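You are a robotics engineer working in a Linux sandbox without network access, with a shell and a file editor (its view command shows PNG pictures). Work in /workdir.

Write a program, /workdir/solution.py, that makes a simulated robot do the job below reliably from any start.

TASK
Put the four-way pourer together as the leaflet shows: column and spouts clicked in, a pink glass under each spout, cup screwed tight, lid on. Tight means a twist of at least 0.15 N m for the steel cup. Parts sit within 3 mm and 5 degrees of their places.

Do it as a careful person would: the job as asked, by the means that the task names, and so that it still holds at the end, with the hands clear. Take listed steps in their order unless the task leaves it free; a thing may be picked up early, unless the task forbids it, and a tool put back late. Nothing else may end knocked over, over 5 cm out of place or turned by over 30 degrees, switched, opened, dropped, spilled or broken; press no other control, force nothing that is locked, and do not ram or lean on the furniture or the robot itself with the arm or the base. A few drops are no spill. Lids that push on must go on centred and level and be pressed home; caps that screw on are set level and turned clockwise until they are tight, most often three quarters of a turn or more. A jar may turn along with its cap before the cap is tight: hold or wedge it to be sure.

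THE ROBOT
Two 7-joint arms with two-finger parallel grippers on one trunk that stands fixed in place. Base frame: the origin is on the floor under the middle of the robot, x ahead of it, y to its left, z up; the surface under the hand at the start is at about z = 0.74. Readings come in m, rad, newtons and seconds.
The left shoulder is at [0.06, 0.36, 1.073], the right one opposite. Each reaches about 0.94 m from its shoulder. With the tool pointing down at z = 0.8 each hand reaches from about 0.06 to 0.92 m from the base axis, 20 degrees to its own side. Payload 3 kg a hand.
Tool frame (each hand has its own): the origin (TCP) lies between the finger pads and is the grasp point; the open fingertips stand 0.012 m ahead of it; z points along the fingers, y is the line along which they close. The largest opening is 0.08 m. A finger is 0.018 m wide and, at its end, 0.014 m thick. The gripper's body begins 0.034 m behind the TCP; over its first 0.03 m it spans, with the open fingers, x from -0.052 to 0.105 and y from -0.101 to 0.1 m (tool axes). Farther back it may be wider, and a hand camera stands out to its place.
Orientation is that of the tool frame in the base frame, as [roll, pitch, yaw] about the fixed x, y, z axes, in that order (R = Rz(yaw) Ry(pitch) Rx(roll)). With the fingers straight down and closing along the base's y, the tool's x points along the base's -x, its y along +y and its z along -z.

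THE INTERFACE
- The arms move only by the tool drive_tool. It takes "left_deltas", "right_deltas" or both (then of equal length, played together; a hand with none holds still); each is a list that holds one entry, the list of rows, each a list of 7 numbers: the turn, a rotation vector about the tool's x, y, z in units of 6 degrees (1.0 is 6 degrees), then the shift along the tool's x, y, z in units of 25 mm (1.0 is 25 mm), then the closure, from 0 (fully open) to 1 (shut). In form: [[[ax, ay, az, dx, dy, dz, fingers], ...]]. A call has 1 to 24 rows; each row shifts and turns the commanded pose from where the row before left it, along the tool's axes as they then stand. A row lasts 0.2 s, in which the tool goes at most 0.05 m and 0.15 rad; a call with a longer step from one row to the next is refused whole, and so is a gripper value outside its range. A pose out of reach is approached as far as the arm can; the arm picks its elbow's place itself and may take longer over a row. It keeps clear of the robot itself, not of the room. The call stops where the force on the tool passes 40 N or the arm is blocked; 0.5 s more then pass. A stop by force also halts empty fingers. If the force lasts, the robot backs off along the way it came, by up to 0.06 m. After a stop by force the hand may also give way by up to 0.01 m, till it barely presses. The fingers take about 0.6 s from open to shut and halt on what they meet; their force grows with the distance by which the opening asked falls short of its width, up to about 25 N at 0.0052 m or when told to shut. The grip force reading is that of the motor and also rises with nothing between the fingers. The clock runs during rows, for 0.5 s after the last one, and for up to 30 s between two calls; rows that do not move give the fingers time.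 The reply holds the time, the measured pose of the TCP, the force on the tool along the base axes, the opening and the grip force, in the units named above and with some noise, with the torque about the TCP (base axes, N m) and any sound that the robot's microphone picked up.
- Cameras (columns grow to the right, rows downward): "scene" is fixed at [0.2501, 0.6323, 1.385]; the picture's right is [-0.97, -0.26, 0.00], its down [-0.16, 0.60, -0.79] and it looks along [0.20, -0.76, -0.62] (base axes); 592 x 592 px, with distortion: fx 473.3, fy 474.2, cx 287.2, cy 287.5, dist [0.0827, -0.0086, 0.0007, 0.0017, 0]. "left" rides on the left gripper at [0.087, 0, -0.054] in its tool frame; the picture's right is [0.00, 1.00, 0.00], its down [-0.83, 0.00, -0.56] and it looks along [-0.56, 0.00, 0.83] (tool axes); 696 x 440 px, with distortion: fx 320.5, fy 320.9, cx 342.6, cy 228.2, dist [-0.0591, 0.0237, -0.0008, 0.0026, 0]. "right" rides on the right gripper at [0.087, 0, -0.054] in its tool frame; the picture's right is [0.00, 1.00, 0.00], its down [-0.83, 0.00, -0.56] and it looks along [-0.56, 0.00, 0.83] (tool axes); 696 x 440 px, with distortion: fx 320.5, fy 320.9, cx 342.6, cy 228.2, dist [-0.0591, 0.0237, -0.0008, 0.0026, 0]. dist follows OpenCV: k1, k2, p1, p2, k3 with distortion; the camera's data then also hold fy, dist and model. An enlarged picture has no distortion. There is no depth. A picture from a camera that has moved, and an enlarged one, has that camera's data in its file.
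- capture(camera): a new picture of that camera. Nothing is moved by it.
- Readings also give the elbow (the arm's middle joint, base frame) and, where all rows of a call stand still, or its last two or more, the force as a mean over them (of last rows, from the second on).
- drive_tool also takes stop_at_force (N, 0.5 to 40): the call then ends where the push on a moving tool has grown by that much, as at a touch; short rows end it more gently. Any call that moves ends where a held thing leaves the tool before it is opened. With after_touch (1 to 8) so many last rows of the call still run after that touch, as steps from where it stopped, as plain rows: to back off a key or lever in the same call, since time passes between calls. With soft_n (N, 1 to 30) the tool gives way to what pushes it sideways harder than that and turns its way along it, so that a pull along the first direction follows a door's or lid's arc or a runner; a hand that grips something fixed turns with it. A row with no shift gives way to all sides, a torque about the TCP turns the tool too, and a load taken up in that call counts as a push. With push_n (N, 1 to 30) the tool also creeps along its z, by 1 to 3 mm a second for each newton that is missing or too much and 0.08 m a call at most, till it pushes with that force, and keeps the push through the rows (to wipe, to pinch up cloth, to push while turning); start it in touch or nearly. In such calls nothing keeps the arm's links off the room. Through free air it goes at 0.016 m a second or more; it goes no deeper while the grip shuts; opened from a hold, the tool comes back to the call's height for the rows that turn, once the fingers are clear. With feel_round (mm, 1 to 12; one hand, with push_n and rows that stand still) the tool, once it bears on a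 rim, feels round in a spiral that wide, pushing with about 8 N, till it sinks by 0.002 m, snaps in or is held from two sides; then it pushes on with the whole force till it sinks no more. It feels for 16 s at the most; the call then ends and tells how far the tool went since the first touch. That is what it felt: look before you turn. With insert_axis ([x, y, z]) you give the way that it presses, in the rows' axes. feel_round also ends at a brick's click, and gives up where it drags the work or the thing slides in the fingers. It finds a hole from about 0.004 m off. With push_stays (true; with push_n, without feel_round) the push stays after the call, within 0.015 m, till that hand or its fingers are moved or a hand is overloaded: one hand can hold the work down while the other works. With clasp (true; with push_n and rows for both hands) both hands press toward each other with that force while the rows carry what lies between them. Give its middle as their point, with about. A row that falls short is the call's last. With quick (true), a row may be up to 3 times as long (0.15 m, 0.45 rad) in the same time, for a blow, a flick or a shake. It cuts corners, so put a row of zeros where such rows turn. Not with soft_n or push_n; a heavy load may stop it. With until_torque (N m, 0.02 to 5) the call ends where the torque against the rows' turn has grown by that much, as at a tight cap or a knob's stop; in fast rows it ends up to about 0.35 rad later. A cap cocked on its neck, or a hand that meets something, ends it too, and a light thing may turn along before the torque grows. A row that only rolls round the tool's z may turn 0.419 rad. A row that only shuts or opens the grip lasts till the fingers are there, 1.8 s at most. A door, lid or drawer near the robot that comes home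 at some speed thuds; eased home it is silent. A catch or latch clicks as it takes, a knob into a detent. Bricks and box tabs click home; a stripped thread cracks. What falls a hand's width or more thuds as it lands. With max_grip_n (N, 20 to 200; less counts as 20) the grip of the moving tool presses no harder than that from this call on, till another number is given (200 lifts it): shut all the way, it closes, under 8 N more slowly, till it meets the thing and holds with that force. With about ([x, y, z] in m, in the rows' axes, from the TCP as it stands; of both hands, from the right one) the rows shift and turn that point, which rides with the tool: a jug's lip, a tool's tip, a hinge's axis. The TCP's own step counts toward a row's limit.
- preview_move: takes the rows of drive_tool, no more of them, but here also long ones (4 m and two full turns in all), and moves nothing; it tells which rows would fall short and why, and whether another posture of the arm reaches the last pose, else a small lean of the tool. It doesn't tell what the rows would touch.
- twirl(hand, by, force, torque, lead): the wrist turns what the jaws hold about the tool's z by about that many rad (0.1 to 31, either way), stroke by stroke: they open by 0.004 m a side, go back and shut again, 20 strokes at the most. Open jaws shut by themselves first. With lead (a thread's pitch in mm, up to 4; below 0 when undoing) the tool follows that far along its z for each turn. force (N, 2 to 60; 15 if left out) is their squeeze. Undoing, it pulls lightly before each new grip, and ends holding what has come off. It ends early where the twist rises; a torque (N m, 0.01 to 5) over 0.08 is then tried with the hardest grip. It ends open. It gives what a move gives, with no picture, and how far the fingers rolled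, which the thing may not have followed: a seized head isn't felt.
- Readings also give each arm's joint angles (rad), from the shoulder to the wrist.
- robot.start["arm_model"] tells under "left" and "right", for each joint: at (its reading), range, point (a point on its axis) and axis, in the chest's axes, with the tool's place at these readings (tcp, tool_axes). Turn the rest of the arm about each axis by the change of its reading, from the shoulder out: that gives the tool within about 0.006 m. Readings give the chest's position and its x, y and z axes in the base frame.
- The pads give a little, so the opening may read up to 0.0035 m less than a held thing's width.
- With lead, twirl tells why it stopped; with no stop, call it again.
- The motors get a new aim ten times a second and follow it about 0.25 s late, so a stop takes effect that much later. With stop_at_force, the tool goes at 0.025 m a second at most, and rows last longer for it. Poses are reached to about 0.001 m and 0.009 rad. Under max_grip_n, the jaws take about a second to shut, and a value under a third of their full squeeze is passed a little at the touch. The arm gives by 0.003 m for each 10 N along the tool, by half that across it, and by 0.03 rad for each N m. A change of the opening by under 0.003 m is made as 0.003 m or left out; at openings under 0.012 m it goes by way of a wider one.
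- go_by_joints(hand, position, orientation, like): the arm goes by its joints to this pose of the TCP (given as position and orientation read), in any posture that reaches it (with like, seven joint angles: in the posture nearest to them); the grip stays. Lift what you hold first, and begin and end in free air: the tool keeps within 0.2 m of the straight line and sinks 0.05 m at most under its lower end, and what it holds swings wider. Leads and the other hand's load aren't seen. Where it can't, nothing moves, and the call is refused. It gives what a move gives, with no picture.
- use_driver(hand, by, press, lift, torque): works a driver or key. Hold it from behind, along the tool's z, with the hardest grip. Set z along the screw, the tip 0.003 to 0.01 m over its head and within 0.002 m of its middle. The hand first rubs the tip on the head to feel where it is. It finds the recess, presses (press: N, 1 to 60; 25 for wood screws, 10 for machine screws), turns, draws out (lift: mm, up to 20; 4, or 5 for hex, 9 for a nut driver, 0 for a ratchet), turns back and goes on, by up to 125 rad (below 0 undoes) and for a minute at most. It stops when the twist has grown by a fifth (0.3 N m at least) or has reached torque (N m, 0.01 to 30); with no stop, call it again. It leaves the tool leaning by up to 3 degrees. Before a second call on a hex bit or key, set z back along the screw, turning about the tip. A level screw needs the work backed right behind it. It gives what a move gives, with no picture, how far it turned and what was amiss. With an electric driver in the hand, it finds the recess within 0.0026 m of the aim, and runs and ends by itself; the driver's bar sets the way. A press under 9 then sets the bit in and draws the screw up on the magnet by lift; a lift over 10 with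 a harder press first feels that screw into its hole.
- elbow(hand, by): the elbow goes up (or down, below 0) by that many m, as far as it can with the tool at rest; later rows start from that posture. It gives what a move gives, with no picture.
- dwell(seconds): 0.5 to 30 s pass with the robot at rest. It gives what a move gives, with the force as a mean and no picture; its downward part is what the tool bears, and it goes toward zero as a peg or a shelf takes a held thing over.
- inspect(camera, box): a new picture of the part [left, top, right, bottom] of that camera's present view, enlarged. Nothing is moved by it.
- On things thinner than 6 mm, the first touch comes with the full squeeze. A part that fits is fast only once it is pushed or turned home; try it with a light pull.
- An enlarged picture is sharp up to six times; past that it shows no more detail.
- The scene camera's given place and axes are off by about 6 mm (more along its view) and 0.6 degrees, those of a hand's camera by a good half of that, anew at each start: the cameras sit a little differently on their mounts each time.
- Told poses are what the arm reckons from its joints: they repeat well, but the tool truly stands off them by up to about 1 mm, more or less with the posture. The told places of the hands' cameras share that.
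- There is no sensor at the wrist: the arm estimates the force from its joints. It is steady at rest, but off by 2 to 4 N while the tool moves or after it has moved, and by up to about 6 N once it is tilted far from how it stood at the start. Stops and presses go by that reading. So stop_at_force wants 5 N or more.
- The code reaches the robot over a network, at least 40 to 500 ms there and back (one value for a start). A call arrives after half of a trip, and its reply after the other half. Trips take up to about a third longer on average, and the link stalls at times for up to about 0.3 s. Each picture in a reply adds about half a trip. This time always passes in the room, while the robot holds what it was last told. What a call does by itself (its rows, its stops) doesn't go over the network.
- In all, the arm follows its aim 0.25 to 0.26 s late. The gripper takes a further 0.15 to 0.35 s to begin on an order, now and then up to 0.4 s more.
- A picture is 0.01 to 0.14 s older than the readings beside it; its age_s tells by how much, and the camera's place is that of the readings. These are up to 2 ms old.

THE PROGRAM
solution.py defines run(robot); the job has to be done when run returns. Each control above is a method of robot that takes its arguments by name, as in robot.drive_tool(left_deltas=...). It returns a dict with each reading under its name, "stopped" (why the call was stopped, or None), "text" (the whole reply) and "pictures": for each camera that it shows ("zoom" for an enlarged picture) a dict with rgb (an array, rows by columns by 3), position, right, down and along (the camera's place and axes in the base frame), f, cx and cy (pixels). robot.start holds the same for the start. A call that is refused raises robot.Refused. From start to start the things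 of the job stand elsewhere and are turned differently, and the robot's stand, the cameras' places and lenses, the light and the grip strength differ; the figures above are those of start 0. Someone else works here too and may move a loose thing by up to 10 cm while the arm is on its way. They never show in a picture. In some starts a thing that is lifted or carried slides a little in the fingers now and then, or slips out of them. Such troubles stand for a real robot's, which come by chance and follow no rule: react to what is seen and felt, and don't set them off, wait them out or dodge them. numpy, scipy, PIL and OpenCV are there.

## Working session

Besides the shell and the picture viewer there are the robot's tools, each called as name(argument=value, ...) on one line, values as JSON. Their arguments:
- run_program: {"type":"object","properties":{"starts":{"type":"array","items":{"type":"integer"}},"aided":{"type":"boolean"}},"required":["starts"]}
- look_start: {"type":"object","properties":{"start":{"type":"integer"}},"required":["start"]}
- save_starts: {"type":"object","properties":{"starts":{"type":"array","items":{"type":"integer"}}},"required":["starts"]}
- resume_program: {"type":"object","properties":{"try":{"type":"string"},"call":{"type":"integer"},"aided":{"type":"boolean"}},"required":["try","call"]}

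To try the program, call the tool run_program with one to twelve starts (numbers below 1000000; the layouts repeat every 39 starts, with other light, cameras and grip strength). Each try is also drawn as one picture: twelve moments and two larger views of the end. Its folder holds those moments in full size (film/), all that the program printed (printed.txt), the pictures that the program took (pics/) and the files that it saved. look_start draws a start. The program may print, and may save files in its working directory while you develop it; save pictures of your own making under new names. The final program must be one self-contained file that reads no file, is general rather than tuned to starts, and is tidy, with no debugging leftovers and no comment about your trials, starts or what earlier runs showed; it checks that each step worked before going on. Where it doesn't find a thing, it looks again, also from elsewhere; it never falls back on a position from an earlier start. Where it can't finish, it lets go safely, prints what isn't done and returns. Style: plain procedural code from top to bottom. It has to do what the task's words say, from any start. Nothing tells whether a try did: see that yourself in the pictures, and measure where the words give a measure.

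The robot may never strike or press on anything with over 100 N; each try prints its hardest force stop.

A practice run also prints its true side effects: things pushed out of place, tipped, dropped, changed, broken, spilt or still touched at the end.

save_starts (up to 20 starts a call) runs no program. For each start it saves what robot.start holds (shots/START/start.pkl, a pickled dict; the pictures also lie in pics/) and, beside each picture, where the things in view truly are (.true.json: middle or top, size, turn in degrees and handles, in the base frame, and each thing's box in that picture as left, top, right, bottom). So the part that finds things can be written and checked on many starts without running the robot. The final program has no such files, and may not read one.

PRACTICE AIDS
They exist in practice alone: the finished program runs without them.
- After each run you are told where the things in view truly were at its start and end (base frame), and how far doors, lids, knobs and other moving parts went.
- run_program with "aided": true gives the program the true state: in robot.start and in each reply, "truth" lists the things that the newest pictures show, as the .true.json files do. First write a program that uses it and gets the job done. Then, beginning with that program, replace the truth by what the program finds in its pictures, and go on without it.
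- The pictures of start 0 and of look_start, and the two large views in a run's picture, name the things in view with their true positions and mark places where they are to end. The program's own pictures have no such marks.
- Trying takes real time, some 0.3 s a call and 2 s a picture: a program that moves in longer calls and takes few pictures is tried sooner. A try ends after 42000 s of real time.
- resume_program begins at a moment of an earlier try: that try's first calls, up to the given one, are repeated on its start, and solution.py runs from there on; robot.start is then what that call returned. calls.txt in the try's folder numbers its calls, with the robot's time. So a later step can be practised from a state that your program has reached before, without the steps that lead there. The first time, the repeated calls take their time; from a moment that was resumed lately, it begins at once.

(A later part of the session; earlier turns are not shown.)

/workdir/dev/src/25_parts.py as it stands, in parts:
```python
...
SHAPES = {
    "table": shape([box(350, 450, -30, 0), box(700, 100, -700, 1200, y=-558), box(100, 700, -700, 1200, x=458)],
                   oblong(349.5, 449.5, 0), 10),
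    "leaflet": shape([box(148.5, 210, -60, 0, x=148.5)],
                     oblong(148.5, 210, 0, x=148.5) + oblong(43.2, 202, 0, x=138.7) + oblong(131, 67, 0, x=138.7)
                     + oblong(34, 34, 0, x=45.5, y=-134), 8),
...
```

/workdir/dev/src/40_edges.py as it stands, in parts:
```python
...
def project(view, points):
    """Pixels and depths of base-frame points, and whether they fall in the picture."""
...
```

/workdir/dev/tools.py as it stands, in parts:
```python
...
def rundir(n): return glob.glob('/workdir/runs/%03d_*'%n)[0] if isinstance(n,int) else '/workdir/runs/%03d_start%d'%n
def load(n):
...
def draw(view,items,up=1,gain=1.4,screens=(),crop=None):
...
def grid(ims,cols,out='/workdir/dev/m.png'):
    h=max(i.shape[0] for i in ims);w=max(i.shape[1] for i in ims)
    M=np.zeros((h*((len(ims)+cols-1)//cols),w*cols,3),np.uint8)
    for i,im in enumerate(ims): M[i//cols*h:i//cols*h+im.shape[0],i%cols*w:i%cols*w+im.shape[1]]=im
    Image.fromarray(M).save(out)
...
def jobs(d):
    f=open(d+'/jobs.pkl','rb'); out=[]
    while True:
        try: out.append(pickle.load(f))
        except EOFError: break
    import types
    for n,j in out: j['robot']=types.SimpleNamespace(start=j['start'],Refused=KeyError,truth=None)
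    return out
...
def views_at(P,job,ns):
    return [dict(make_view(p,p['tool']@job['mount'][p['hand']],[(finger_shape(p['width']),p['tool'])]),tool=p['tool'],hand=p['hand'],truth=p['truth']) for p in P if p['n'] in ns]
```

run_program(starts=[6,7,8,9,10,11,12,13,14,15], aided=true)

```text
start 6: the program ran to its end; ended at 971 s after 517 calls; force stops 0; side effects: none; picture: runs/023_start6/film.png
truly, at the start (base frame, m): pourer foot middle [0.61, -0.109, 0.761], turned -155.0 degrees; red cross piece middle [0.672, 0.112, 0.746], turned 92.0 degrees; pink shot glass middle [0.578, -0.476, 0.772], turned 75.0 degrees; pink shot glass middle [0.414, -0.075, 0.772], turned -180.0 degrees; pink shot glass middle [0.581, -0.406, 0.772], turned 85.0 degrees; pink shot glass middle [0.436, -0.269, 0.772], turned 83.0 degrees; red lid middle [0.588, -0.281, 0.754], turned 178.0 degrees; square column middle [0.493, 0.136, 0.801], turned -90.0 degrees; spout middle [0.377, 0.202, 0.749], turned -100.0 degrees; spout middle [0.558, 0.142, 0.749], turned 176.0 degrees; spout middle [0.459, 0.269, 0.749], turned 107.0 degrees; spout middle [0.39, 0.284, 0.749], turned 69.0 degrees; steel cup middle [0.455, -0.39, 0.768], turned -80.0 degrees; shot glass middle [0.853, -0.366, 0.772], turned 127.0 degrees; shot glass middle [0.853, -0.304, 0.772], turned 90.0 degrees; shot glass middle [0.853, -0.428, 0.772], turned 164.0 degrees
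truly, at the end (base frame, m): pourer foot middle [0.61, -0.109, 0.761], turned -155.0 degrees; red cross piece middle [0.61, -0.109, 0.856], turned 115.0 degrees; pink shot glass middle [0.637, -0.164, 0.786], turned 121.0 degrees; pink shot glass middle [0.586, -0.056, 0.786], turned -66.0 degrees; pink shot glass middle [0.663, -0.085, 0.786], turned 154.0 degrees; pink shot glass middle [0.557, -0.134, 0.786], turned -73.0 degrees; red lid middle [0.61, -0.109, 0.938], turned -160.0 degrees; square column middle [0.61, -0.109, 0.818], turned -155.0 degrees; spout middle [0.665, -0.084, 0.861], turned -156.0 degrees; spout middle [0.635, -0.163, 0.861], turned -6.0 degrees; spout middle [0.585, -0.054, 0.861], turned 65.0 degrees; spout middle [0.556, -0.134, 0.861], turned -147.0 degrees; steel cup middle [0.61, -0.109, 0.897], turned -101.0 degrees
The pourer is complete.

start 7: the program ran to its end; ended at 1359 s after 665 calls; force stops 0; side effects: none; picture: runs/023_start7/film.png
truly, at the start (base frame, m): pourer foot middle [0.672, -0.171, 0.761], turned 89.0 degrees; red cross piece middle [0.758, 0.236, 0.746], turned -167.0 degrees; pink shot glass middle [0.512, -0.148, 0.772], turned 159.0 degrees; pink shot glass middle [0.513, -0.409, 0.772], turned 30.0 degrees; pink shot glass middle [0.488, 0.007, 0.772], turned 160.0 degrees; pink shot glass middle [0.819, -0.148, 0.772], turned -72.0 degrees; red lid middle [0.839, -0.345, 0.754], turned 167.0 degrees; square column middle [0.593, 0.186, 0.801], turned -90.0 degrees; spout middle [0.788, 0.099, 0.749], turned 148.0 degrees; spout middle [0.673, 0.082, 0.749], turned -144.0 degrees; spout middle [0.49, 0.285, 0.749], turned 37.0 degrees; spout middle [0.728, 0.007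, 0.749], turned -13.0 degrees; steel cup middle [0.75, -0.386, 0.768], turned -86.0 degrees; pourer leaflet middle [0.984, 0.008, 0.873], turned -92.0 degrees
truly, at the end (base frame, m): pourer foot middle [0.672, -0.171, 0.761], turned 89.0 degrees; red cross piece middle [0.673, -0.171, 0.856], turned 179.0 degrees; pink shot glass middle [0.733, -0.172, 0.786], turned 157.0 degrees; pink shot glass middle [0.613, -0.17, 0.786], turned 50.0 degrees; pink shot glass middle [0.674, -0.112, 0.786], turned 24.0 degrees; pink shot glass middle [0.672, -0.231, 0.786], turned 40.0 degrees; red lid middle [0.673, -0.171, 0.938], turned -171.0 degrees; square column middle [0.672, -0.171, 0.818], turned -91.0 degrees; spout middle [0.613, -0.171, 0.861], turned 18.0 degrees; spout middle [0.672, -0.231, 0.861], turned 10.0 degrees; spout middle [0.733, -0.172, 0.861], turned 53.0 degrees; spout middle [0.673, -0.111, 0.861], turned -16.0 degrees; steel cup middle [0.672, -0.171, 0.897], turned -57.0 degrees
Trouble: the spout didn't stay where it was put
Trouble: the spout isn't where it was
Trouble: not found: glass
The pourer is complete.

start 8: the program ran to its end; ended at 918 s after 517 calls; force stops 0; side effects: none; picture: runs/023_start8/film.png
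truly, at the start (base frame, m): pourer foot middle [0.531, -0.08, 0.761], turned -86.0 degrees; red cross piece middle [0.523, 0.212, 0.746], turned -8.0 degrees; pink shot glass middle [0.335, -0.14, 0.772], turned -78.0 degrees; pink shot glass middle [0.366, -0.413, 0.772], turned -12.0 degrees; pink shot glass middle [0.284, -0.431, 0.772], turned 143.0 degrees; pink shot glass middle [0.298, -0.216, 0.772], turned -156.0 degrees; red lid middle [0.516, -0.43, 0.754], turned 65.0 degrees; square column middle [0.393, 0.186, 0.801], turned -90.0 degrees; spout middle [0.272, 0.288, 0.749], turned -175.0 degrees; spout middle [0.39, -0.034, 0.749], turned 145.0 degrees; spout middle [0.323, 0.293, 0.749], turned -160.0 degrees; spout middle [0.303, -0.059, 0.749], turned -116.0 degrees; steel cup middle [0.512, -0.276, 0.768], turned -161.0 degrees; pourer leaflet middle [0.792, 0.117, 0.873], turned -89.0 degrees; shot glass middle [0.753, -0.254, 0.772], turned 90.0 degrees; shot glass middle [0.815, -0.254, 0.772], turned -122.0 degrees
truly, at the end (base frame, m): pourer foot middle [0.531, -0.08, 0.761], turned -86.0 degrees; red cross piece middle [0.531, -0.079, 0.856], turned -86.0 degrees; pink shot glass middle [0.528, -0.021, 0.786], turned 16.0 degrees; pink shot glass middle [0.47, -0.084, 0.786], turned 148.0 degrees; pink shot glass middle [0.592, -0.076, 0.786], turned 124.0 degrees; pink shot glass middle [0.535, -0.139, 0.786], turned 95.0 degrees; red lid middle [0.531, -0.08, 0.938], turned 116.0 degrees; square column middle [0.531, -0.08, 0.818], turned -86.0 degrees; spout middle [0.471, -0.084, 0.861], turned -26.0 degrees; spout middle [0.535, -0.139, 0.861], turned -145.0 degrees; spout middle [0.591, -0.075, 0.861], turned 108.0 degrees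; spout middle [0.526, -0.02, 0.861], turned -73.0 degrees; steel cup middle [0.531, -0.08, 0.897], turned -154.0 degrees
Trouble: the spout doesn't go into its place
The pourer is complete.

start 9: the program ran to its end; ended at 1538 s after 825 calls; force stops 0; side effects: none; picture: runs/023_start9/film.png
truly, at the start (base frame, m): pourer foot middle [0.593, -0.054, 0.761], turned 54.0 degrees; red cross piece middle [0.693, 0.166, 0.746], turned -90.0 degrees; pink shot glass middle [0.478, -0.307, 0.772], turned 170.0 degrees; pink shot glass middle [0.785, -0.279, 0.772], turned 30.0 degrees; pink shot glass middle [0.48, -0.412, 0.772], turned -55.0 degrees; pink shot glass middle [0.76, -0.397, 0.772], turned 71.0 degrees; red lid middle [0.554, -0.231, 0.754], turned -174.0 degrees; square column middle [0.543, 0.186, 0.801], turned -90.0 degrees; spout middle [0.584, 0.126, 0.749], turned -173.0 degrees; spout middle [0.477, 0.319, 0.749], turned -162.0 degrees; spout middle [0.58, 0.325, 0.749], turned -159.0 degrees; spout middle [0.742, 0.283, 0.749], turned 111.0 degrees; steel cup middle [0.637, -0.321, 0.768], turned -18.0 degrees; pourer leaflet middle [0.915, 0.099, 0.873], turned -94.0 degrees
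truly, at the end (base frame, m): pourer foot middle [0.594, -0.054, 0.761], turned 54.0 degrees; red cross piece middle [0.594, -0.054, 0.856], turned -126.0 degrees; pink shot glass middle [0.629, -0.004, 0.786], turned -160.0 degrees; pink shot glass middle [0.559, -0.1, 0.786], turned 38.0 degrees; pink shot glass middle [0.545, -0.018, 0.786], turned 65.0 degrees; pink shot glass middle [0.642, -0.087, 0.786], turned 170.0 degrees; red lid middle [0.594, -0.054, 0.938], turned -163.0 degrees; square column middle [0.594, -0.054, 0.818], turned -126.0 degrees; spout middle [0.643, -0.089, 0.861], turned -27.0 degrees; spout middle [0.559, -0.102, 0.861], turned -135.0 degrees; spout middle [0.546, -0.019, 0.861], turned 137.0 degrees; spout middle [0.629, -0.005, 0.861], turned -45.0 degrees; steel cup middle [0.594, -0.054, 0.897], turned -113.0 degrees
Trouble: the right arm was stopped: stopped in row 5 (right hand): the held thing left the tool; the commanded pose is now the measured one
Trouble: the cup slipped out of the fingers
The pourer is complete.

start 10: the program ran to its end; ended at 1313 s after 646 calls; force stops 0; side effects: none; picture: runs/023_start10/film.png
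truly, at the start (base frame, m): pourer foot middle [0.469, -0.156, 0.761], turned 0.0 degrees; red cross piece middle [0.591, 0.075, 0.746], turned -75.0 degrees; pink shot glass middle [0.416, -0.346, 0.772], turned -148.0 degrees; pink shot glass middle [0.596, -0.406, 0.772], turned 19.0 degrees; pink shot glass middle [0.711, -0.33, 0.772], turned 131.0 degrees; pink shot glass middle [0.403, -0.425, 0.772], turned -69.0 degrees; red lid middle [0.503, -0.391, 0.754], turned 170.0 degrees; square column middle [0.443, 0.136, 0.801], turned -90.0 degrees; spout middle [0.323, 0.164, 0.749], turned 179.0 degrees; spout middle [0.377, -0.008, 0.749], turned -165.0 degrees; spout middle [0.323, -0.206, 0.749], turned -111.0 degrees; spout middle [0.429, -0.004, 0.749], turned 124.0 degrees; steel cup middle [0.64, -0.11, 0.768], turned -69.0 degrees; pourer leaflet middle [0.837, 0.023, 0.873], turned -84.0 degrees; shot glass middle [0.803, -0.49, 0.772], turned -159.0 degrees; shot glass middle [0.803, -0.428, 0.772], turned 164.0 degrees
truly, at the end (base frame, m): pourer foot middle [0.469, -0.156, 0.761], turned 0.0 degrees; red cross piece middle [0.591, 0.075, 0.746], turned -75.0 degrees; pink shot glass middle [0.53, -0.155, 0.786], turned 166.0 degrees; pink shot glass middle [0.596, -0.406, 0.772], turned 19.0 degrees; pink shot glass middle [0.703, -0.217, 0.761], turned 179.0 degrees; pink shot glass middle [0.403, -0.425, 0.772], turned -69.0 degrees; red lid middle [0.503, -0.391, 0.754], turned 170.0 degrees; square column middle [0.469, -0.156, 0.818], turned -90.0 degrees; spout middle [0.378, 0.206, 0.765], turned 59.0 degrees; spout middle [0.378, 0.113, 0.765], turned -81.0 degrees; spout middle [0.379, 0.066, 0.765], turned 112.0 degrees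; spout middle [0.378, 0.16, 0.765], turned 11.0 degrees; steel cup middle [0.662, -0.061, 0.775], turned -112.0 degrees
Trouble: not found: glass
Trouble: the glass slipped out of the fingers
Trouble: not found: glass
Trouble: not found: glass
Trouble: not found: glass
Trouble: not found: glass
Trouble: not found: glass
Trouble: not found: glass
Trouble: not found: glass
Trouble: not found: glass
Trouble: not found: glass
Not done: the glass and all after it.

start 11: the program ran to its end; ended at 824 s after 448 calls; force stops 0; side effects: none; picture: runs/023_start11/film.png
truly, at the start (base frame, m): pourer foot middle [0.49, -0.063, 0.761], turned -55.0 degrees; red cross piece middle [0.602, 0.254, 0.746], turned -91.0 degrees; pink shot glass middle [0.369, -0.237, 0.772], turned 114.0 degrees; pink shot glass middle [0.568, -0.268, 0.772], turned 44.0 degrees; pink shot glass middle [0.677, -0.239, 0.772], turned -145.0 degrees; pink shot glass middle [0.481, -0.24, 0.772], turned -168.0 degrees; red lid middle [0.712, -0.349, 0.754], turned -131.0 degrees; square column middle [0.443, 0.186, 0.801], turned -90.0 degrees; spout middle [0.429, 0.316, 0.749], turned 96.0 degrees; spout middle [0.501, 0.166, 0.749], turned 80.0 degrees; spout middle [0.317, 0.254, 0.749], turned 165.0 degrees; spout middle [0.321, 0.08, 0.749], turned 95.0 degrees; steel cup middle [0.456, -0.442, 0.768], turned -83.0 degrees; pourer leaflet middle [0.832, 0.085, 0.873], turned -97.0 degrees; shot glass middle [0.803, -0.44, 0.772], turned -159.0 degrees; shot glass middle [0.803, -0.378, 0.772], turned 164.0 degrees
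truly, at the end (base frame, m): pourer foot middle [0.491, -0.063, 0.761], turned -56.0 degrees; red cross piece middle [0.491, -0.063, 0.856], turned -146.0 degrees; pink shot glass middle [0.524, -0.111, 0.786], turned 13.0 degrees; pink shot glass middle [0.456, -0.013, 0.786], turned 32.0 degrees; pink shot glass middle [0.443, -0.095, 0.786], turned -133.0 degrees; pink shot glass middle [0.541, -0.03, 0.786], turned 113.0 degrees; red lid middle [0.491, -0.063, 0.938], turned -98.0 degrees; square column middle [0.491, -0.063, 0.818], turned -146.0 degrees; spout middle [0.54, -0.03, 0.861], turned 47.0 degrees; spout middle [0.457, -0.014, 0.861], turned 119.0 degrees; spout middle [0.525, -0.113, 0.861], turned 114.0 degrees; spout middle [0.441, -0.097, 0.861], turned 134.0 degrees; steel cup middle [0.491, -0.063, 0.897], turned -93.0 degrees
The pourer is complete.

start 12: the program ran to its end; ended at 1468 s after 677 calls; force stops 0; side effects: none; picture: runs/023_start12/film.png
truly, at the start (base frame, m): pourer foot middle [0.661, -0.065, 0.761], turned 90.0 degrees; red cross piece middle [0.642, 0.2, 0.746], turned 93.0 degrees; pink shot glass middle [0.414, -0.142, 0.772], turned 4.0 degrees; pink shot glass middle [0.397, -0.024, 0.772], turned 136.0 degrees; pink shot glass middle [0.429, -0.403, 0.772], turned 124.0 degrees; pink shot glass middle [0.705, -0.346, 0.772], turned -58.0 degrees; red lid middle [0.449, -0.255, 0.754], turned 40.0 degrees; square column middle [0.493, 0.186, 0.801], turned -90.0 degrees; spout middle [0.479, -0.012, 0.749], turned -36.0 degrees; spout middle [0.695, 0.087, 0.749], turned 159.0 degrees; spout middle [0.624, 0.08, 0.749], turned -106.0 degrees; spout middle [0.491, -0.082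, 0.749], turned -136.0 degrees; steel cup middle [0.583, -0.263, 0.768], turned -89.0 degrees; pourer leaflet middle [0.889, 0.05, 0.873], turned -86.0 degrees
truly, at the end (base frame, m): pourer foot middle [0.661, -0.065, 0.761], turned 90.0 degrees; red cross piece middle [0.642, 0.2, 0.746], turned 93.0 degrees; pink shot glass middle [0.414, -0.142, 0.772], turned 4.0 degrees; pink shot glass middle [0.397, -0.024, 0.772], turned 136.0 degrees; pink shot glass middle [0.429, -0.403, 0.772], turned 124.0 degrees; pink shot glass middle [0.705, -0.346, 0.772], turned -58.0 degrees; red lid middle [0.449, -0.255, 0.754], turned 40.0 degrees; square column middle [0.661, -0.065, 0.818], turned -90.0 degrees; spout middle [0.429, 0.116, 0.765], turned 1.0 degrees; spout middle [0.427, 0.255, 0.765], turned 35.0 degrees; spout middle [0.731, 0.307, 0.749], turned 8.0 degrees; steel cup middle [0.592, -0.254, 0.775], turned 0.0 degrees
Not done: the glass and all after it.

start 13: the program ran to its end; ended at 1153 s after 524 calls; force stops 0; side effects: none; picture: runs/023_start13/film.png
truly, at the start (base frame, m): pourer foot middle [0.686, -0.106, 0.761], turned -176.0 degrees; red cross piece middle [0.705, 0.197, 0.746], turned -88.0 degrees; pink shot glass middle [0.686, -0.378, 0.772], turned -123.0 degrees; pink shot glass middle [0.524, -0.103, 0.772], turned -25.0 degrees; pink shot glass middle [0.434, -0.35, 0.772], turned 163.0 degrees; pink shot glass middle [0.687, -0.274, 0.772], turned 81.0 degrees; red lid middle [0.478, -0.439, 0.754], turned -152.0 degrees; square column middle [0.543, 0.186, 0.801], turned -90.0 degrees; spout middle [0.51, 0.021, 0.749], turned -128.0 degrees; spout middle [0.543, 0.309, 0.749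], turned 167.0 degrees; spout middle [0.588, 0.125, 0.749], turned 165.0 degrees; spout middle [0.534, -0.039, 0.749], turned 123.0 degrees; steel cup middle [0.48, -0.253, 0.768], turned 141.0 degrees
truly, at the end (base frame, m): pourer foot middle [0.686, -0.106, 0.761], turned -176.0 degrees; red cross piece middle [0.687, -0.106, 0.856], turned -85.0 degrees; pink shot glass middle [0.746, -0.101, 0.786], turned 85.0 degrees; pink shot glass middle [0.682, -0.046, 0.786], turned 1.0 degrees; pink shot glass middle [0.691, -0.164, 0.786], turned 101.0 degrees; pink shot glass middle [0.626, -0.111, 0.786], turned 130.0 degrees; red lid middle [0.686, -0.106, 0.938], turned -99.0 degrees; square column middle [0.686, -0.106, 0.818], turned -84.0 degrees; spout middle [0.681, -0.047, 0.861], turned -50.0 degrees; spout middle [0.692, -0.166, 0.861], turned 87.0 degrees; spout middle [0.746, -0.101, 0.861], turned 34.0 degrees; spout middle [0.627, -0.111, 0.861], turned -54.0 degrees; steel cup middle [0.686, -0.106, 0.897], turned 15.0 degrees
The pourer is complete.

start 14: the program ran to its end; ended at 1088 s after 548 calls; force stops 0; side effects: none; picture: runs/023_start14/film.png
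truly, at the start (base frame, m): pourer foot middle [0.393, -0.115, 0.761], turned -129.0 degrees; red cross piece middle [0.582, 0.137, 0.746], turned -94.0 degrees; pink shot glass middle [0.423, -0.513, 0.772], turned 178.0 degrees; pink shot glass middle [0.614, -0.507, 0.772], turned 174.0 degrees; pink shot glass middle [0.628, -0.367, 0.772], turned 34.0 degrees; pink shot glass middle [0.632, -0.158, 0.772], turned -93.0 degrees; red lid middle [0.402, -0.296, 0.754], turned 73.0 degrees; square column middle [0.393, 0.136, 0.801], turned -90.0 degrees; spout middle [0.295, 0.27, 0.749], turned 66.0 degrees; spout middle [0.494, 0.252, 0.749], turned 143.0 degrees; spout middle [0.39, 0.233, 0.749], turned 95.0 degrees; spout middle [0.621, -0.04, 0.749], turned 169.0 degrees; steel cup middle [0.318, -0.421, 0.767], turned -168.0 degrees; pourer leaflet middle [0.785, -0.04, 0.873], turned -88.0 degrees; shot glass middle [0.753, -0.49, 0.772], turned -159.0 degrees; shot glass middle [0.753, -0.428, 0.772], turned 164.0 degrees
truly, at the end (base frame, m): pourer foot middle [0.393, -0.115, 0.761], turned -128.0 degrees; red cross piece middle [0.393, -0.115, 0.856], turned -129.0 degrees; pink shot glass middle [0.438, -0.152, 0.786], turned 72.0 degrees; pink shot glass middle [0.345, -0.078, 0.786], turned -90.0 degrees; pink shot glass middle [0.356, -0.163, 0.786], turned -140.0 degrees; pink shot glass middle [0.43, -0.068, 0.786], turned -41.0 degrees; red lid middle [0.393, -0.115, 0.938], turned 105.0 degrees; square column middle [0.393, -0.115, 0.818], turned -128.0 degrees; spout middle [0.355, -0.162, 0.861], turned -69.0 degrees; spout middle [0.346, -0.078, 0.861], turned 80.0 degrees; spout middle [0.43, -0.069, 0.861], turned 110.0 degrees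; spout middle [0.44, -0.153, 0.861], turned -46.0 degrees; steel cup middle [0.393, -0.115, 0.897], turned -17.0 degrees
The pourer is complete.

start 15: the program ran to its end; ended at 934 s after 540 calls; force stops 0; side effects: none; picture: runs/023_start15/film.png
truly, at the start (base frame, m): pourer foot middle [0.638, -0.202, 0.761], turned -87.0 degrees; red cross piece middle [0.662, 0.122, 0.746], turned -6.0 degrees; pink shot glass middle [0.386, -0.42, 0.772], turned -20.0 degrees; pink shot glass middle [0.427, -0.22, 0.772], turned -106.0 degrees; pink shot glass middle [0.397, -0.507, 0.772], turned 7.0 degrees; pink shot glass middle [0.54, -0.54, 0.772], turned 111.0 degrees; red lid middle [0.702, -0.39, 0.754], turned -121.0 degrees; square column middle [0.493, 0.086, 0.801], turned -90.0 degrees; spout middle [0.483, -0.134, 0.749], turned 156.0 degrees; spout middle [0.406, -0.084, 0.749], turned -170.0 degrees; spout middle [0.591, -0.071, 0.749], turned -150.0 degrees; spout middle [0.708, -0.052, 0.749], turned -169.0 degrees; steel cup middle [0.638, -0.501, 0.768], turned -80.0 degrees; pourer leaflet middle [0.898, -0.08, 0.873], turned -87.0 degrees
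truly, at the end (base frame, m): pourer foot middle [0.638, -0.202, 0.761], turned -87.0 degrees; red cross piece middle [0.638, -0.202, 0.856], turned 5.0 degrees; pink shot glass middle [0.635, -0.141, 0.786], turned 74.0 degrees; pink shot glass middle [0.58, -0.205, 0.786], turned 78.0 degrees; pink shot glass middle [0.699, -0.198, 0.786], turned 144.0 degrees; pink shot glass middle [0.642, -0.262, 0.786], turned 135.0 degrees; red lid middle [0.639, -0.202, 0.938], turned -91.0 degrees; square column middle [0.638, -0.202, 0.818], turned -87.0 degrees; spout middle [0.578, -0.207, 0.861], turned -48.0 degrees; spout middle [0.633, -0.142, 0.861], turned 91.0 degrees; spout middle [0.698, -0.197, 0.861], turned 176.0 degrees; spout middle [0.643, -0.262, 0.861], turned -4.0 degrees; steel cup middle [0.638, -0.202, 0.897], turned -174.0 degrees
Trouble: the spout isn't where it was
The pourer is complete.
```

```bash
cd /workdir/dev; ./L 023_start12 'PICK|PUT|TROUBLE' 120 | head -34;  ./L 023_start12 '.' 200 | tail -22
```

```text
== 023_start12
[69 123] PICK column right 3.423 lean 0 tilt 0 0.024 [0.49 0.19 0.8] to foot
[78 135] PUT column foot tilt 0 [0.66 -0.06 0.76]
[90 153] PICK spout right 7.917 lean 91 tilt 0 0.032 [0.48 -0.08 0.75] to table
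[101 176] PUT spout table tilt 0 [0.52 -0.38 0.75]
[111 189] PICK spout left 18.286 lean 90 tilt 1 0.018 [0.63 0.08 0.75] to table
[119 205] PUT spout table tilt 1 [0.73 0.29 0.75]
[129 218] PICK spout left 19.423 lean 90 tilt 1 0.018 [0.69 0.08 0.75] to table
[139 237] PUT spout table tilt 1 [0.58 0.08 0.75]
[149 251] PICK spout left 9.999 lean 60 tilt 31 0.018 [0.6 0.09 0.75] to rack
[159 270] PUT spout rack tilt 60 [0.43 0.25 0.75]
[171 299] PICK spout left 19.612 lean 90 tilt 1 0.018 [0.49 -0.01 0.75] to table
[182 318] PUT spout table tilt 1 [0.58 0.08 0.75]
[193 331] PICK spout left 10.183 lean 60 tilt 31 0.018 [0.6 0.09 0.75] to rack
[202 345] PUT spout rack tilt 60 [0.43 0.12 0.75]
[214 379] PICK cup right 5.033 lean 30 tilt 43 0.056 [0.58 -0.25 0.77] to table
[224 397] PUT cup table tilt 30 [0.59 -0.25 0.74]
[235 411] PICK spout right 23.266 lean 75 tilt 16 0.018 [0.54 -0.37 0.75] to table
[245 428] PUT spout table tilt 16 [0.48 -0. 0.75]
[255 441] PICK spout right 12.825 lean 60 tilt 31 0.018 [0.5 0.01 0.75] to rack
[264 459] PUT spout rack tilt 60 [0.43 0.21 0.75]
[274 474] PICK spout left 9.156 lean 30 tilt 61 0.018 [0.73 0.32 0.75] to rack
[278 484] PICK spout left 24.69 lean 90 tilt 1 0.018 [0.73 0.32 0.75] to table
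[282 494] PICK spout left 9.31 lean 30 tilt 61 0.018 [0.73 0.32 0.75] to rack
[286 503] PICK spout left 24.689 lean 90 tilt 1 0.018 [0.73 0.32 0.75] to table
[290 513] PICK spout left 9.31 lean 30 tilt 61 0.018 [0.73 0.32 0.75] to rack
[294 523] PICK spout left 24.702 lean 90 tilt 1 0.018 [0.73 0.32 0.75] to table
[298 533] PICK spout left 9.314 lean 30 tilt 61 0.018 [0.73 0.32 0.75] to rack
[302 542] PICK spout left 24.768 lean 90 tilt 1 0.018 [0.73 0.31 0.75] to table
[306 553] PICK spout left 9.303 lean 30 tilt 61 0.018 [0.73 0.32 0.75] to rack
[310 562] PICK spout left 24.694 lean 90 tilt 1 0.018 [0.73 0.32 0.75] to table
[314 572] PICK spout left 9.31 lean 30 tilt 61 0.018 [0.73 0.32 0.75] to rack
[318 582] PICK spout left 24.698 lean 90 tilt 1 0.018 [0.73 0.32 0.75] to table
[322 591] PICK spout left 9.311 lean 30 tilt 61 0.018 [0.73 0.32 0.75] to rack
[646 1390] examine spout [0.73 0.32 0.75] [-0. 0. -177.57 -1.62 51.53 0.] [0.63 0.63 0.61 0.51 0.47] ERR [0.1 15.7 0.4] tilt 91/91
[646 1390] --- cpu 148
[646 1390] PICK spout left 24.718 lean 90 tilt 1 0.018 [0.73 0.31 0.75] to table
[650 1400] examine spout [0.73 0.31 0.75] [0. 0. 177.62 1.52 -52.67 0.] [0.87 0.87 0.53 0.53 0.28] ERR [0.7 -1. 0.4] tilt 91/91
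[650 1400] --- cpu 150
[650 1400] PICK spout left 9.314 lean 30 tilt 61 0.018 [0.73 0.31 0.75] to rack
[654 1410] examine spout [0.73 0.31 0.75] [-0. -0. -177.41 -1.38 52.46 0.] [0.62 0.61 0.53 0.52 0.46] ERR [0.3 15.5 0.4] tilt 91/91
[654 1410] --- cpu 151
[654 1410] PICK spout left 24.724 lean 90 tilt 1 0.018 [0.73 0.31 0.75] to table
[658 1420] examine spout [0.73 0.31 0.75] [0. 0. 177.34 1.35 -51.57 0.] [0.84 0.84 0.51 0.51 0.3] ERR [0.7 -0.1 0.4] tilt 91/91
[658 1420] --- cpu 152
[658 1420] PICK spout left 9.314 lean 30 tilt 61 0.018 [0.73 0.32 0.75] to rack
[662 1430] examine spout [0.73 0.32 0.75] [-0. 0. -179.91 -0.48 54.37 0.] [0.64 0.62 0.56 0.53 0.52] ERR [0.4 18.3 0.4] tilt 91/91
[662 1430] --- cpu 153
[662 1430] PICK spout left 24.681 lean 90 tilt 1 0.018 [0.73 0.32 0.75] to table
[666 1440] examine spout [0.73 0.32 0.75] [0. 0. -179.97 0.35 -54.26 0.] [0.82 0.82 0.51 0.33 0.33] ERR [0.5 0.1 0.4] tilt 91/91
[666 1440] --- cpu 154
[666 1440] PICK spout left 9.309 lean 30 tilt 61 0.018 [0.73 0.32 0.75] to rack
[670 1450] examine spout [0.73 0.32 0.75] [-0. -0. -178.72 -0.79 51.9 0.] [0.63 0.59 0.57 0.56 0.49] ERR [0.4 16. 0.4] tilt 91/91
[670 1450] --- cpu 155
[670 1450] PICK spout left 24.713 lean 90 tilt 1 0.018 [0.73 0.31 0.75] to table
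[674 1460] examine spout [0.73 0.31 0.75] [0. -0. 178.58 0.67 -51.98 0.] [0.86 0.86 0.52 0.4 0.29] ERR [0.5 -0. 0.4] tilt 91/91
```

```bash
cd /workdir/dev; ./L 023_start10 'TROUBLE|glass|pink|stopped' 170 | grep -v "nest\|TOUCH" | head -50
```

```text
== 023_start10
[58 117] search glass 0 [118, 115, 114, 111, 112, 107, 115, 109, 111, 106, 103, 100, 111, 100, 84, 32, 42, 48, 31, 33, 41, 46, 35, 32, 33, 38, 32, 31]
[58 117] pink [27.85 24.05 22.44 13.26 6.52 5.38 4.06 2.4 1.59 0.61 -2.76 -2.78 -5.51 -5.91 -7.51]
[73 149] search glass 87 [64, 65, 64, 52, 57, 69, 80, 70]
[73 149] pink [-5.99]
[73 149] search glass 0 [37, 34, 28, 29, 27, 27, 25, 24, 18, 18]
[73 149] pink []
[73 149] search glass 87 [54, 54, 52, 52, 50, 40, 42, 33, 32, 36]
[73 149] pink []
[73 149] search glass 0 [24, 22]
[73 149] pink []
[73 149] search glass 87 [66, 59, 56, 42, 31, 41]
[73 149] pink []
[73 149] TROUBLE not found: glass
[97 201] search glass 0 [122, 113, 111, 103, 111, 105, 106, 106, 113, 113, 109, 107, 104, 106, 103, 102, 50, 41, 35, 33, 40, 34, 33, 31, 32, 34]
[97 201] pink [35.06 26.98 23.13 22.39 -1.71 -3.08 -6.11 -6.28 -6.47 -6.74 -6.96 -7.78 -8.54 -9.09 -9.64 -12.75]
[271 546] PICK glass right 4.681 lean 30 tilt 30 0.044 [0.42 -0.35 0.77] to foot
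[275 555] examine glass [0.42 -0.35 0.77] [0. 0. 1.49 -0.4 -0.02 0.] [0.68] ERR [-0.5 -0.4 0.6] tilt 0/0
[280 564] PUT glass foot tilt 30 [0.53 -0.16 0.75]
[289 577] examine glass [0.53 -0.16 0.79] [0. 0. 0.08 0.86 0.16 0.] [0.81] ERR [0.4 -0.3 -0.1] tilt 0/0
[289 577] PICK glass right 4.437 lean 0 tilt 0 0.044 [0.71 -0.33 0.77] to foot
[293 583] examine glass [0.71 -0.33 0.77] [0. 0. 1.17 -1.96 -1.61 0.] [0.71] ERR [-1.6 -0.9 0.6] tilt 0/0
[298 593] PUT glass foot tilt 0 [0.47 -0.1 0.75]
[299 596] > go_by_joints stopped: the held thing left the tool
[299 596] TROUBLE the glass slipped out of the fingers
[336 665] search glass 0 [119, 117, 109, 113, 106, 112, 106, 96, 105, 108, 107, 103, 106, 102, 60, 42, 39, 37, 38, 31, 44, 41, 38, 29]
[336 665] pink [30.97 21.48 3.95 3.59 2.34 1.87 -7.11 -8.14 -8.28 -9. -9.6 -9.95 -11.86 -13.69]
[342 676] search glass 87 [104, 79, 71, 71, 72, 60]
[342 676] pink [3.23 -0.37]
[342 676] search glass 0 [33, 25, 26, 25, 23, 22, 20, 28]
[342 676] pink []
[342 676] search glass 87 [60, 53, 51, 48, 50, 46, 52, 46]
[342 676] pink []
[342 676] search glass 0 [25, 21, 22, 18]
[342 676] pink []
[342 676] search glass 87 [72, 75, 64, 59, 46, 50, 36, 36]
[342 676] pink []
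[342 676] TROUBLE not found: glass
[380 753] search glass 0 [121, 120, 114, 113, 112, 117, 114, 124, 112, 110, 103, 106, 105, 98, 65, 39, 31, 39, 40, 31, 37, 34, 46, 27, 38]
[380 753] pink [33.97 23.43 -4.38 -4.63 -5.2 -5.65 -7.14 -8.16 -9.74 -10.54 -12.74 -13.01 -13.05 -15.04]
[383 760] search glass 87 [78, 73, 57, 66, 72, 72]
[383 760] pink [-1.12]
[383 760] search glass 0 [38, 34, 33, 32, 27, 24, 21]
[383 760] pink []
[383 760] search glass 87 [50, 54, 44, 44, 42, 40]
[383 760] pink []
[383 760] search glass 0 [31, 30, 27, 20, 20, 25, 20]
[383 760] pink []
[383 760] search glass 87 [102, 83, 74, 65, 41, 39, 33, 33]
[383 760] pink [0. -4.03]
```

```bash
cd /workdir/dev; export OMP_NUM_THREADS=1
cat > /tmp/a.py <<'EOF'
exec(open('tools.py').read())
P,C=load((23,12)); J=jobs(rundir((23,12)))
ims=[]
for n in (278,282):
    job=[j for m,j in J if m==n][0]; t=[t for t in job['things'] if t['kind']=='spout' and not t['home']][0]
    V=views_at(P,job,[n]); ims.append(draw(V[0],[(SHAPES['spout'],t['pose'])],gain=1.5))
P,C=load((23,10)); J=jobs(rundir((23,10)))
job=[j for m,j in J if m>=342][0]
for p in P:
    if 299<p['n']<=383 and 'zoom' not in p['file']:
        v=views_at(P,job,[p['n']])[0]; u,d,s=project(v,np.array([[.703,-.217,.761]]))
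        if s[0]: ims.append(cv2.resize(cv2.getRectSubPix((255*(v['rgb']/255.)**(1/1.4)).astype(np.uint8),(174,110),tuple(map(float,u[0]))),None,fx=4,fy=4,interpolation=cv2.INTER_CUBIC))
print(len(ims)); grid([cv2.resize(i,None,fx=.7,fy=.7) for i in ims[:9]],3)
EOF
python /tmp/a.py
```

```text
7
```

View /workdir/dev/m.png

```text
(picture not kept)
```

```bash
cd /workdir/dev; for s in 7 8 9 15; do echo "=== $s"; grep -B7 TROUBLE ../runs/023_start$s/log.txt | grep -v "search\|pink\|--- cpu" | sed -E 's/ +/ /g; s/\[ /[/g; s/ \]/]/g; s/; the commanded pose.*//; s/the force on the tool changed by as much as was asked/TOUCH/' | cut -c1-170; done; grep -h "pink \[" ../runs/02[13]*/log.txt | awk 'NF>12' | sed -E 's/ +/ /g; s/\[ /[/g' | cut -d' ' -f4-9 | tr '\n' ';'
```

```text
=== 7
[102 198] PUT spout rack tilt 60 [0.53 0.25 0.75]
[106 205] refit spout 0.721 [-0.08 0.15 -0. -1.11 -0.6 -1.67] 0.827
[106 205] inhand [0.01 0.17 0.02 -0.82 -0.11 1.92] 0.827 ERR [0.6 -0.1 0.1] tilt 1/0
[106 205] seen rack [0. 0. 0. 0.99 0.23 -0.37] 0.813
[108 210] > drive_tool stopped in row 13 (left hand): TOUCH
[108 210] down [0.04 0.18 -0.03 -0.32 0.01 3.72] [-2.8, -2.7, 2.7]
[111 213] examine spout [0.53 0.25 0.77] [0. 0. 0.16 -8.29 -5.33 0.] [0.88] ERR [1.1 -0.5 0.3] tilt 0/0
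[111 213] TROUBLE the spout didn't stay where it was put
--
[247 496] > drive_tool the left tool went since the first touch: [0.0002, -0.0016, -0.0049] | stopped in row 14 (left hand): it sank and bears again, or is held from two 
[247 496] force [-1.8, -3.1, 1.6]
[248 497] felt [0.19 1.33 2.95 0.82 -1.24 -0.49] [-2.2, -3.1, 1.4]
[251 500] examine spout [0.53 0.21 0.77] [0. 0. 0.15 1.15 -1.47 0.] [0.88] ERR [-0.7 0. 0.1] tilt 0/0
[251 500] PICK spout left 24.922 lean 90 tilt 1 0.018 [0.51 0.25 0.78] to table
[256 508] examine spout [0.51 0.25 0.78] [0. -0. 84.77 18.94 -22.9 0.] [0.25 0.21 0.2 0.19 0.19] ERR [-16.7 -1.8 0.9] tilt 91/91
[256 508] TROUBLE the spout isn't where it was
--
[310 615] examine spout [0.68 -0.15 0.77] [0. -0. 0.1 0.34 -2.64 0.] [0.1] ERR [152.5 -315.7 16.2] tilt 180/0
[313 623] examine spout [0.59 0.18 0.78] [-0. -0. -88.37 -25.71 31.34 0.] [0.49 0.49 0.46 0.46 0.34] ERR [56.6 -21.5 10.9] tilt 91/0
[313 623] TROUBLE not found: glass
=== 8
[394 718] > drive_tool stopped in row 14 (right hand): TOUCH
[394 718] down [-0.04 -0.16 -0.02 0.6 -0.5 2.64] [1.1, -1.4, 3.9]
[395 722] force [0.3, -1.6, 12.6]
[397 726] force [0.9, -0.1, 21.9]
[399 731] force [-0.7, -0.2, 30.2]
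[401 735] force [-1.3, -0.5, 30.2]
[402 736] pressed [1.58 -0.35 -0.37 0.82 -0.21 1.68] False
[402 736] TROUBLE the spout doesn't go into its place
=== 9
[631 1107] seen column [0. 0. 0. -0.05 -0.34 1.] 0.528 ERR [-0.2 1.1 0.1] tilt 0/0
[633 1113] down [-0.31 -0.27 0.18 1.3 -0.44 -0.14] [-0.9, 1.8, 5.4]
[636 1116] examine cross [0.59 -0.05 0.86] [0. 0. 0.19 0.11 0.47 0.] [0.59] ERR [-0. 1.5 0.6] tilt 0/0
[636 1116] PICK cup right 3.356 lean 0 tilt 0 0.056 [0.74 -0.17 0.79] to cross
[640 1124] examine cup [0.74 -0.17 0.79] [0. 0. 1.65 -0.44 1.02 0.] [0.61] ERR [-0.3 0.1 -0.1] tilt 0/0
[645 1132] > drive_tool stopped in row 5 (right hand): the held thing left the tool
[645 1132] TROUBLE the right arm was stopped: stopped in row 5 (right hand): the held thing left the tool
[647 1136] TROUBLE the cup slipped out of the fingers
=== 15
[199 316] examine spout [0.43 0.16 0.77] [0. 0. -0.21 -0.43 -0.77 0.] [0.7] ERR [-0.3 -0.3 0.8] tilt 0/0
[199 316] PICK spout left 9.088 lean 30 tilt 61 0.018 [0.77 0.22 0.75] to rack
[202 321] examine spout [0.77 0.22 0.75] [-0. -0. 179.7 -0.46 53.73 0.] [0.68 0.66 0.65 0.65 0.65] ERR [-0.4 17.6 0.5] tilt 91/91
[202 321] PICK spout left 18.574 lean 90 tilt 1 0.018 [0.77 0.22 0.75] to table
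[205 326] examine spout [0.77 0.22 0.75] [-0. 0. 82.19 -27.86 -20.93 0.] [0.07 0.07 0.07 0.07 0.07] ERR [-70.6 25.4 0.5] tilt 91/91
[205 326] TROUBLE the spout isn't where it was
[38.98 37.15 28.05 24.64 8.62 6.19;[0.91 -0.06 -0.26 -0.28 -0.96 -1.42;[39.53 35.48 34.41 30.71 -2.18 -4.65;[29.35 27.54 26.96 25.66 0.95 0.8;[24.38 23.89 18.61 -2.75 -5.77 -6.41;[38.6 36.22 30.23 27.17 -3.96 -5.01;[27.85 24.05 22.44 13.26 6.52 5.38;[35.06 26.98 23.13 22.39 -1.71 -3.08;[30.97 21.48 3.95 3.59 2.34 1.87;[33.97 23.43 -4.38 -4.63 -5.2 -5.65;[30.66 24.28 0.52 -0.87 -1.31 -5.54;[31.21 23.7 6.76 5.33 4.9 1.61;[22.78 21.92 3.14 -1.23 -2.89 -7.1;[20.39 16.19 1.8 -2.03 -2.81 -3.2;[32.09 25.88 5.54 3.23 -0.6 -1.19;[27.74 25.71 -1.2 -4.1 -5.78 -6.28;[27.09 21.84 2.81 2.56 -0.84 -5.23;[40.13 34.28 32.02 30.75 -0.27 -0.56;[39.88 38.11 30.51 25.49 1.04 0.86;[33.53 31.06 30.61 26.59 -1.44 -1.58;[39.72 29.86 28.41 22.7 4.39 2.05;[35. 34.34 33.68 24.81 13.23 6.33;[37.67 33.59 31.94 27.66 -1.98 -3.15;[38.07 34.57 34.52 23.04 0.73 -1.16;[34.87 34.83 28.61 22.89 11.7 8.39;[41.06 36.63 32.09 29.63 9.97 2.94;[33.75 33.44 27.39 16.07 -1.39 -1.52;[38.27 32.36 31.51 30.28 12.48 11.13;[38.34 35.88 29.96 21.26 0.27 -5.84;[37.86 31.91 29.78 28.08 0.74 -1.01;[2.67 2.24 1.56 0.43 -1.12 -1.57;
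```

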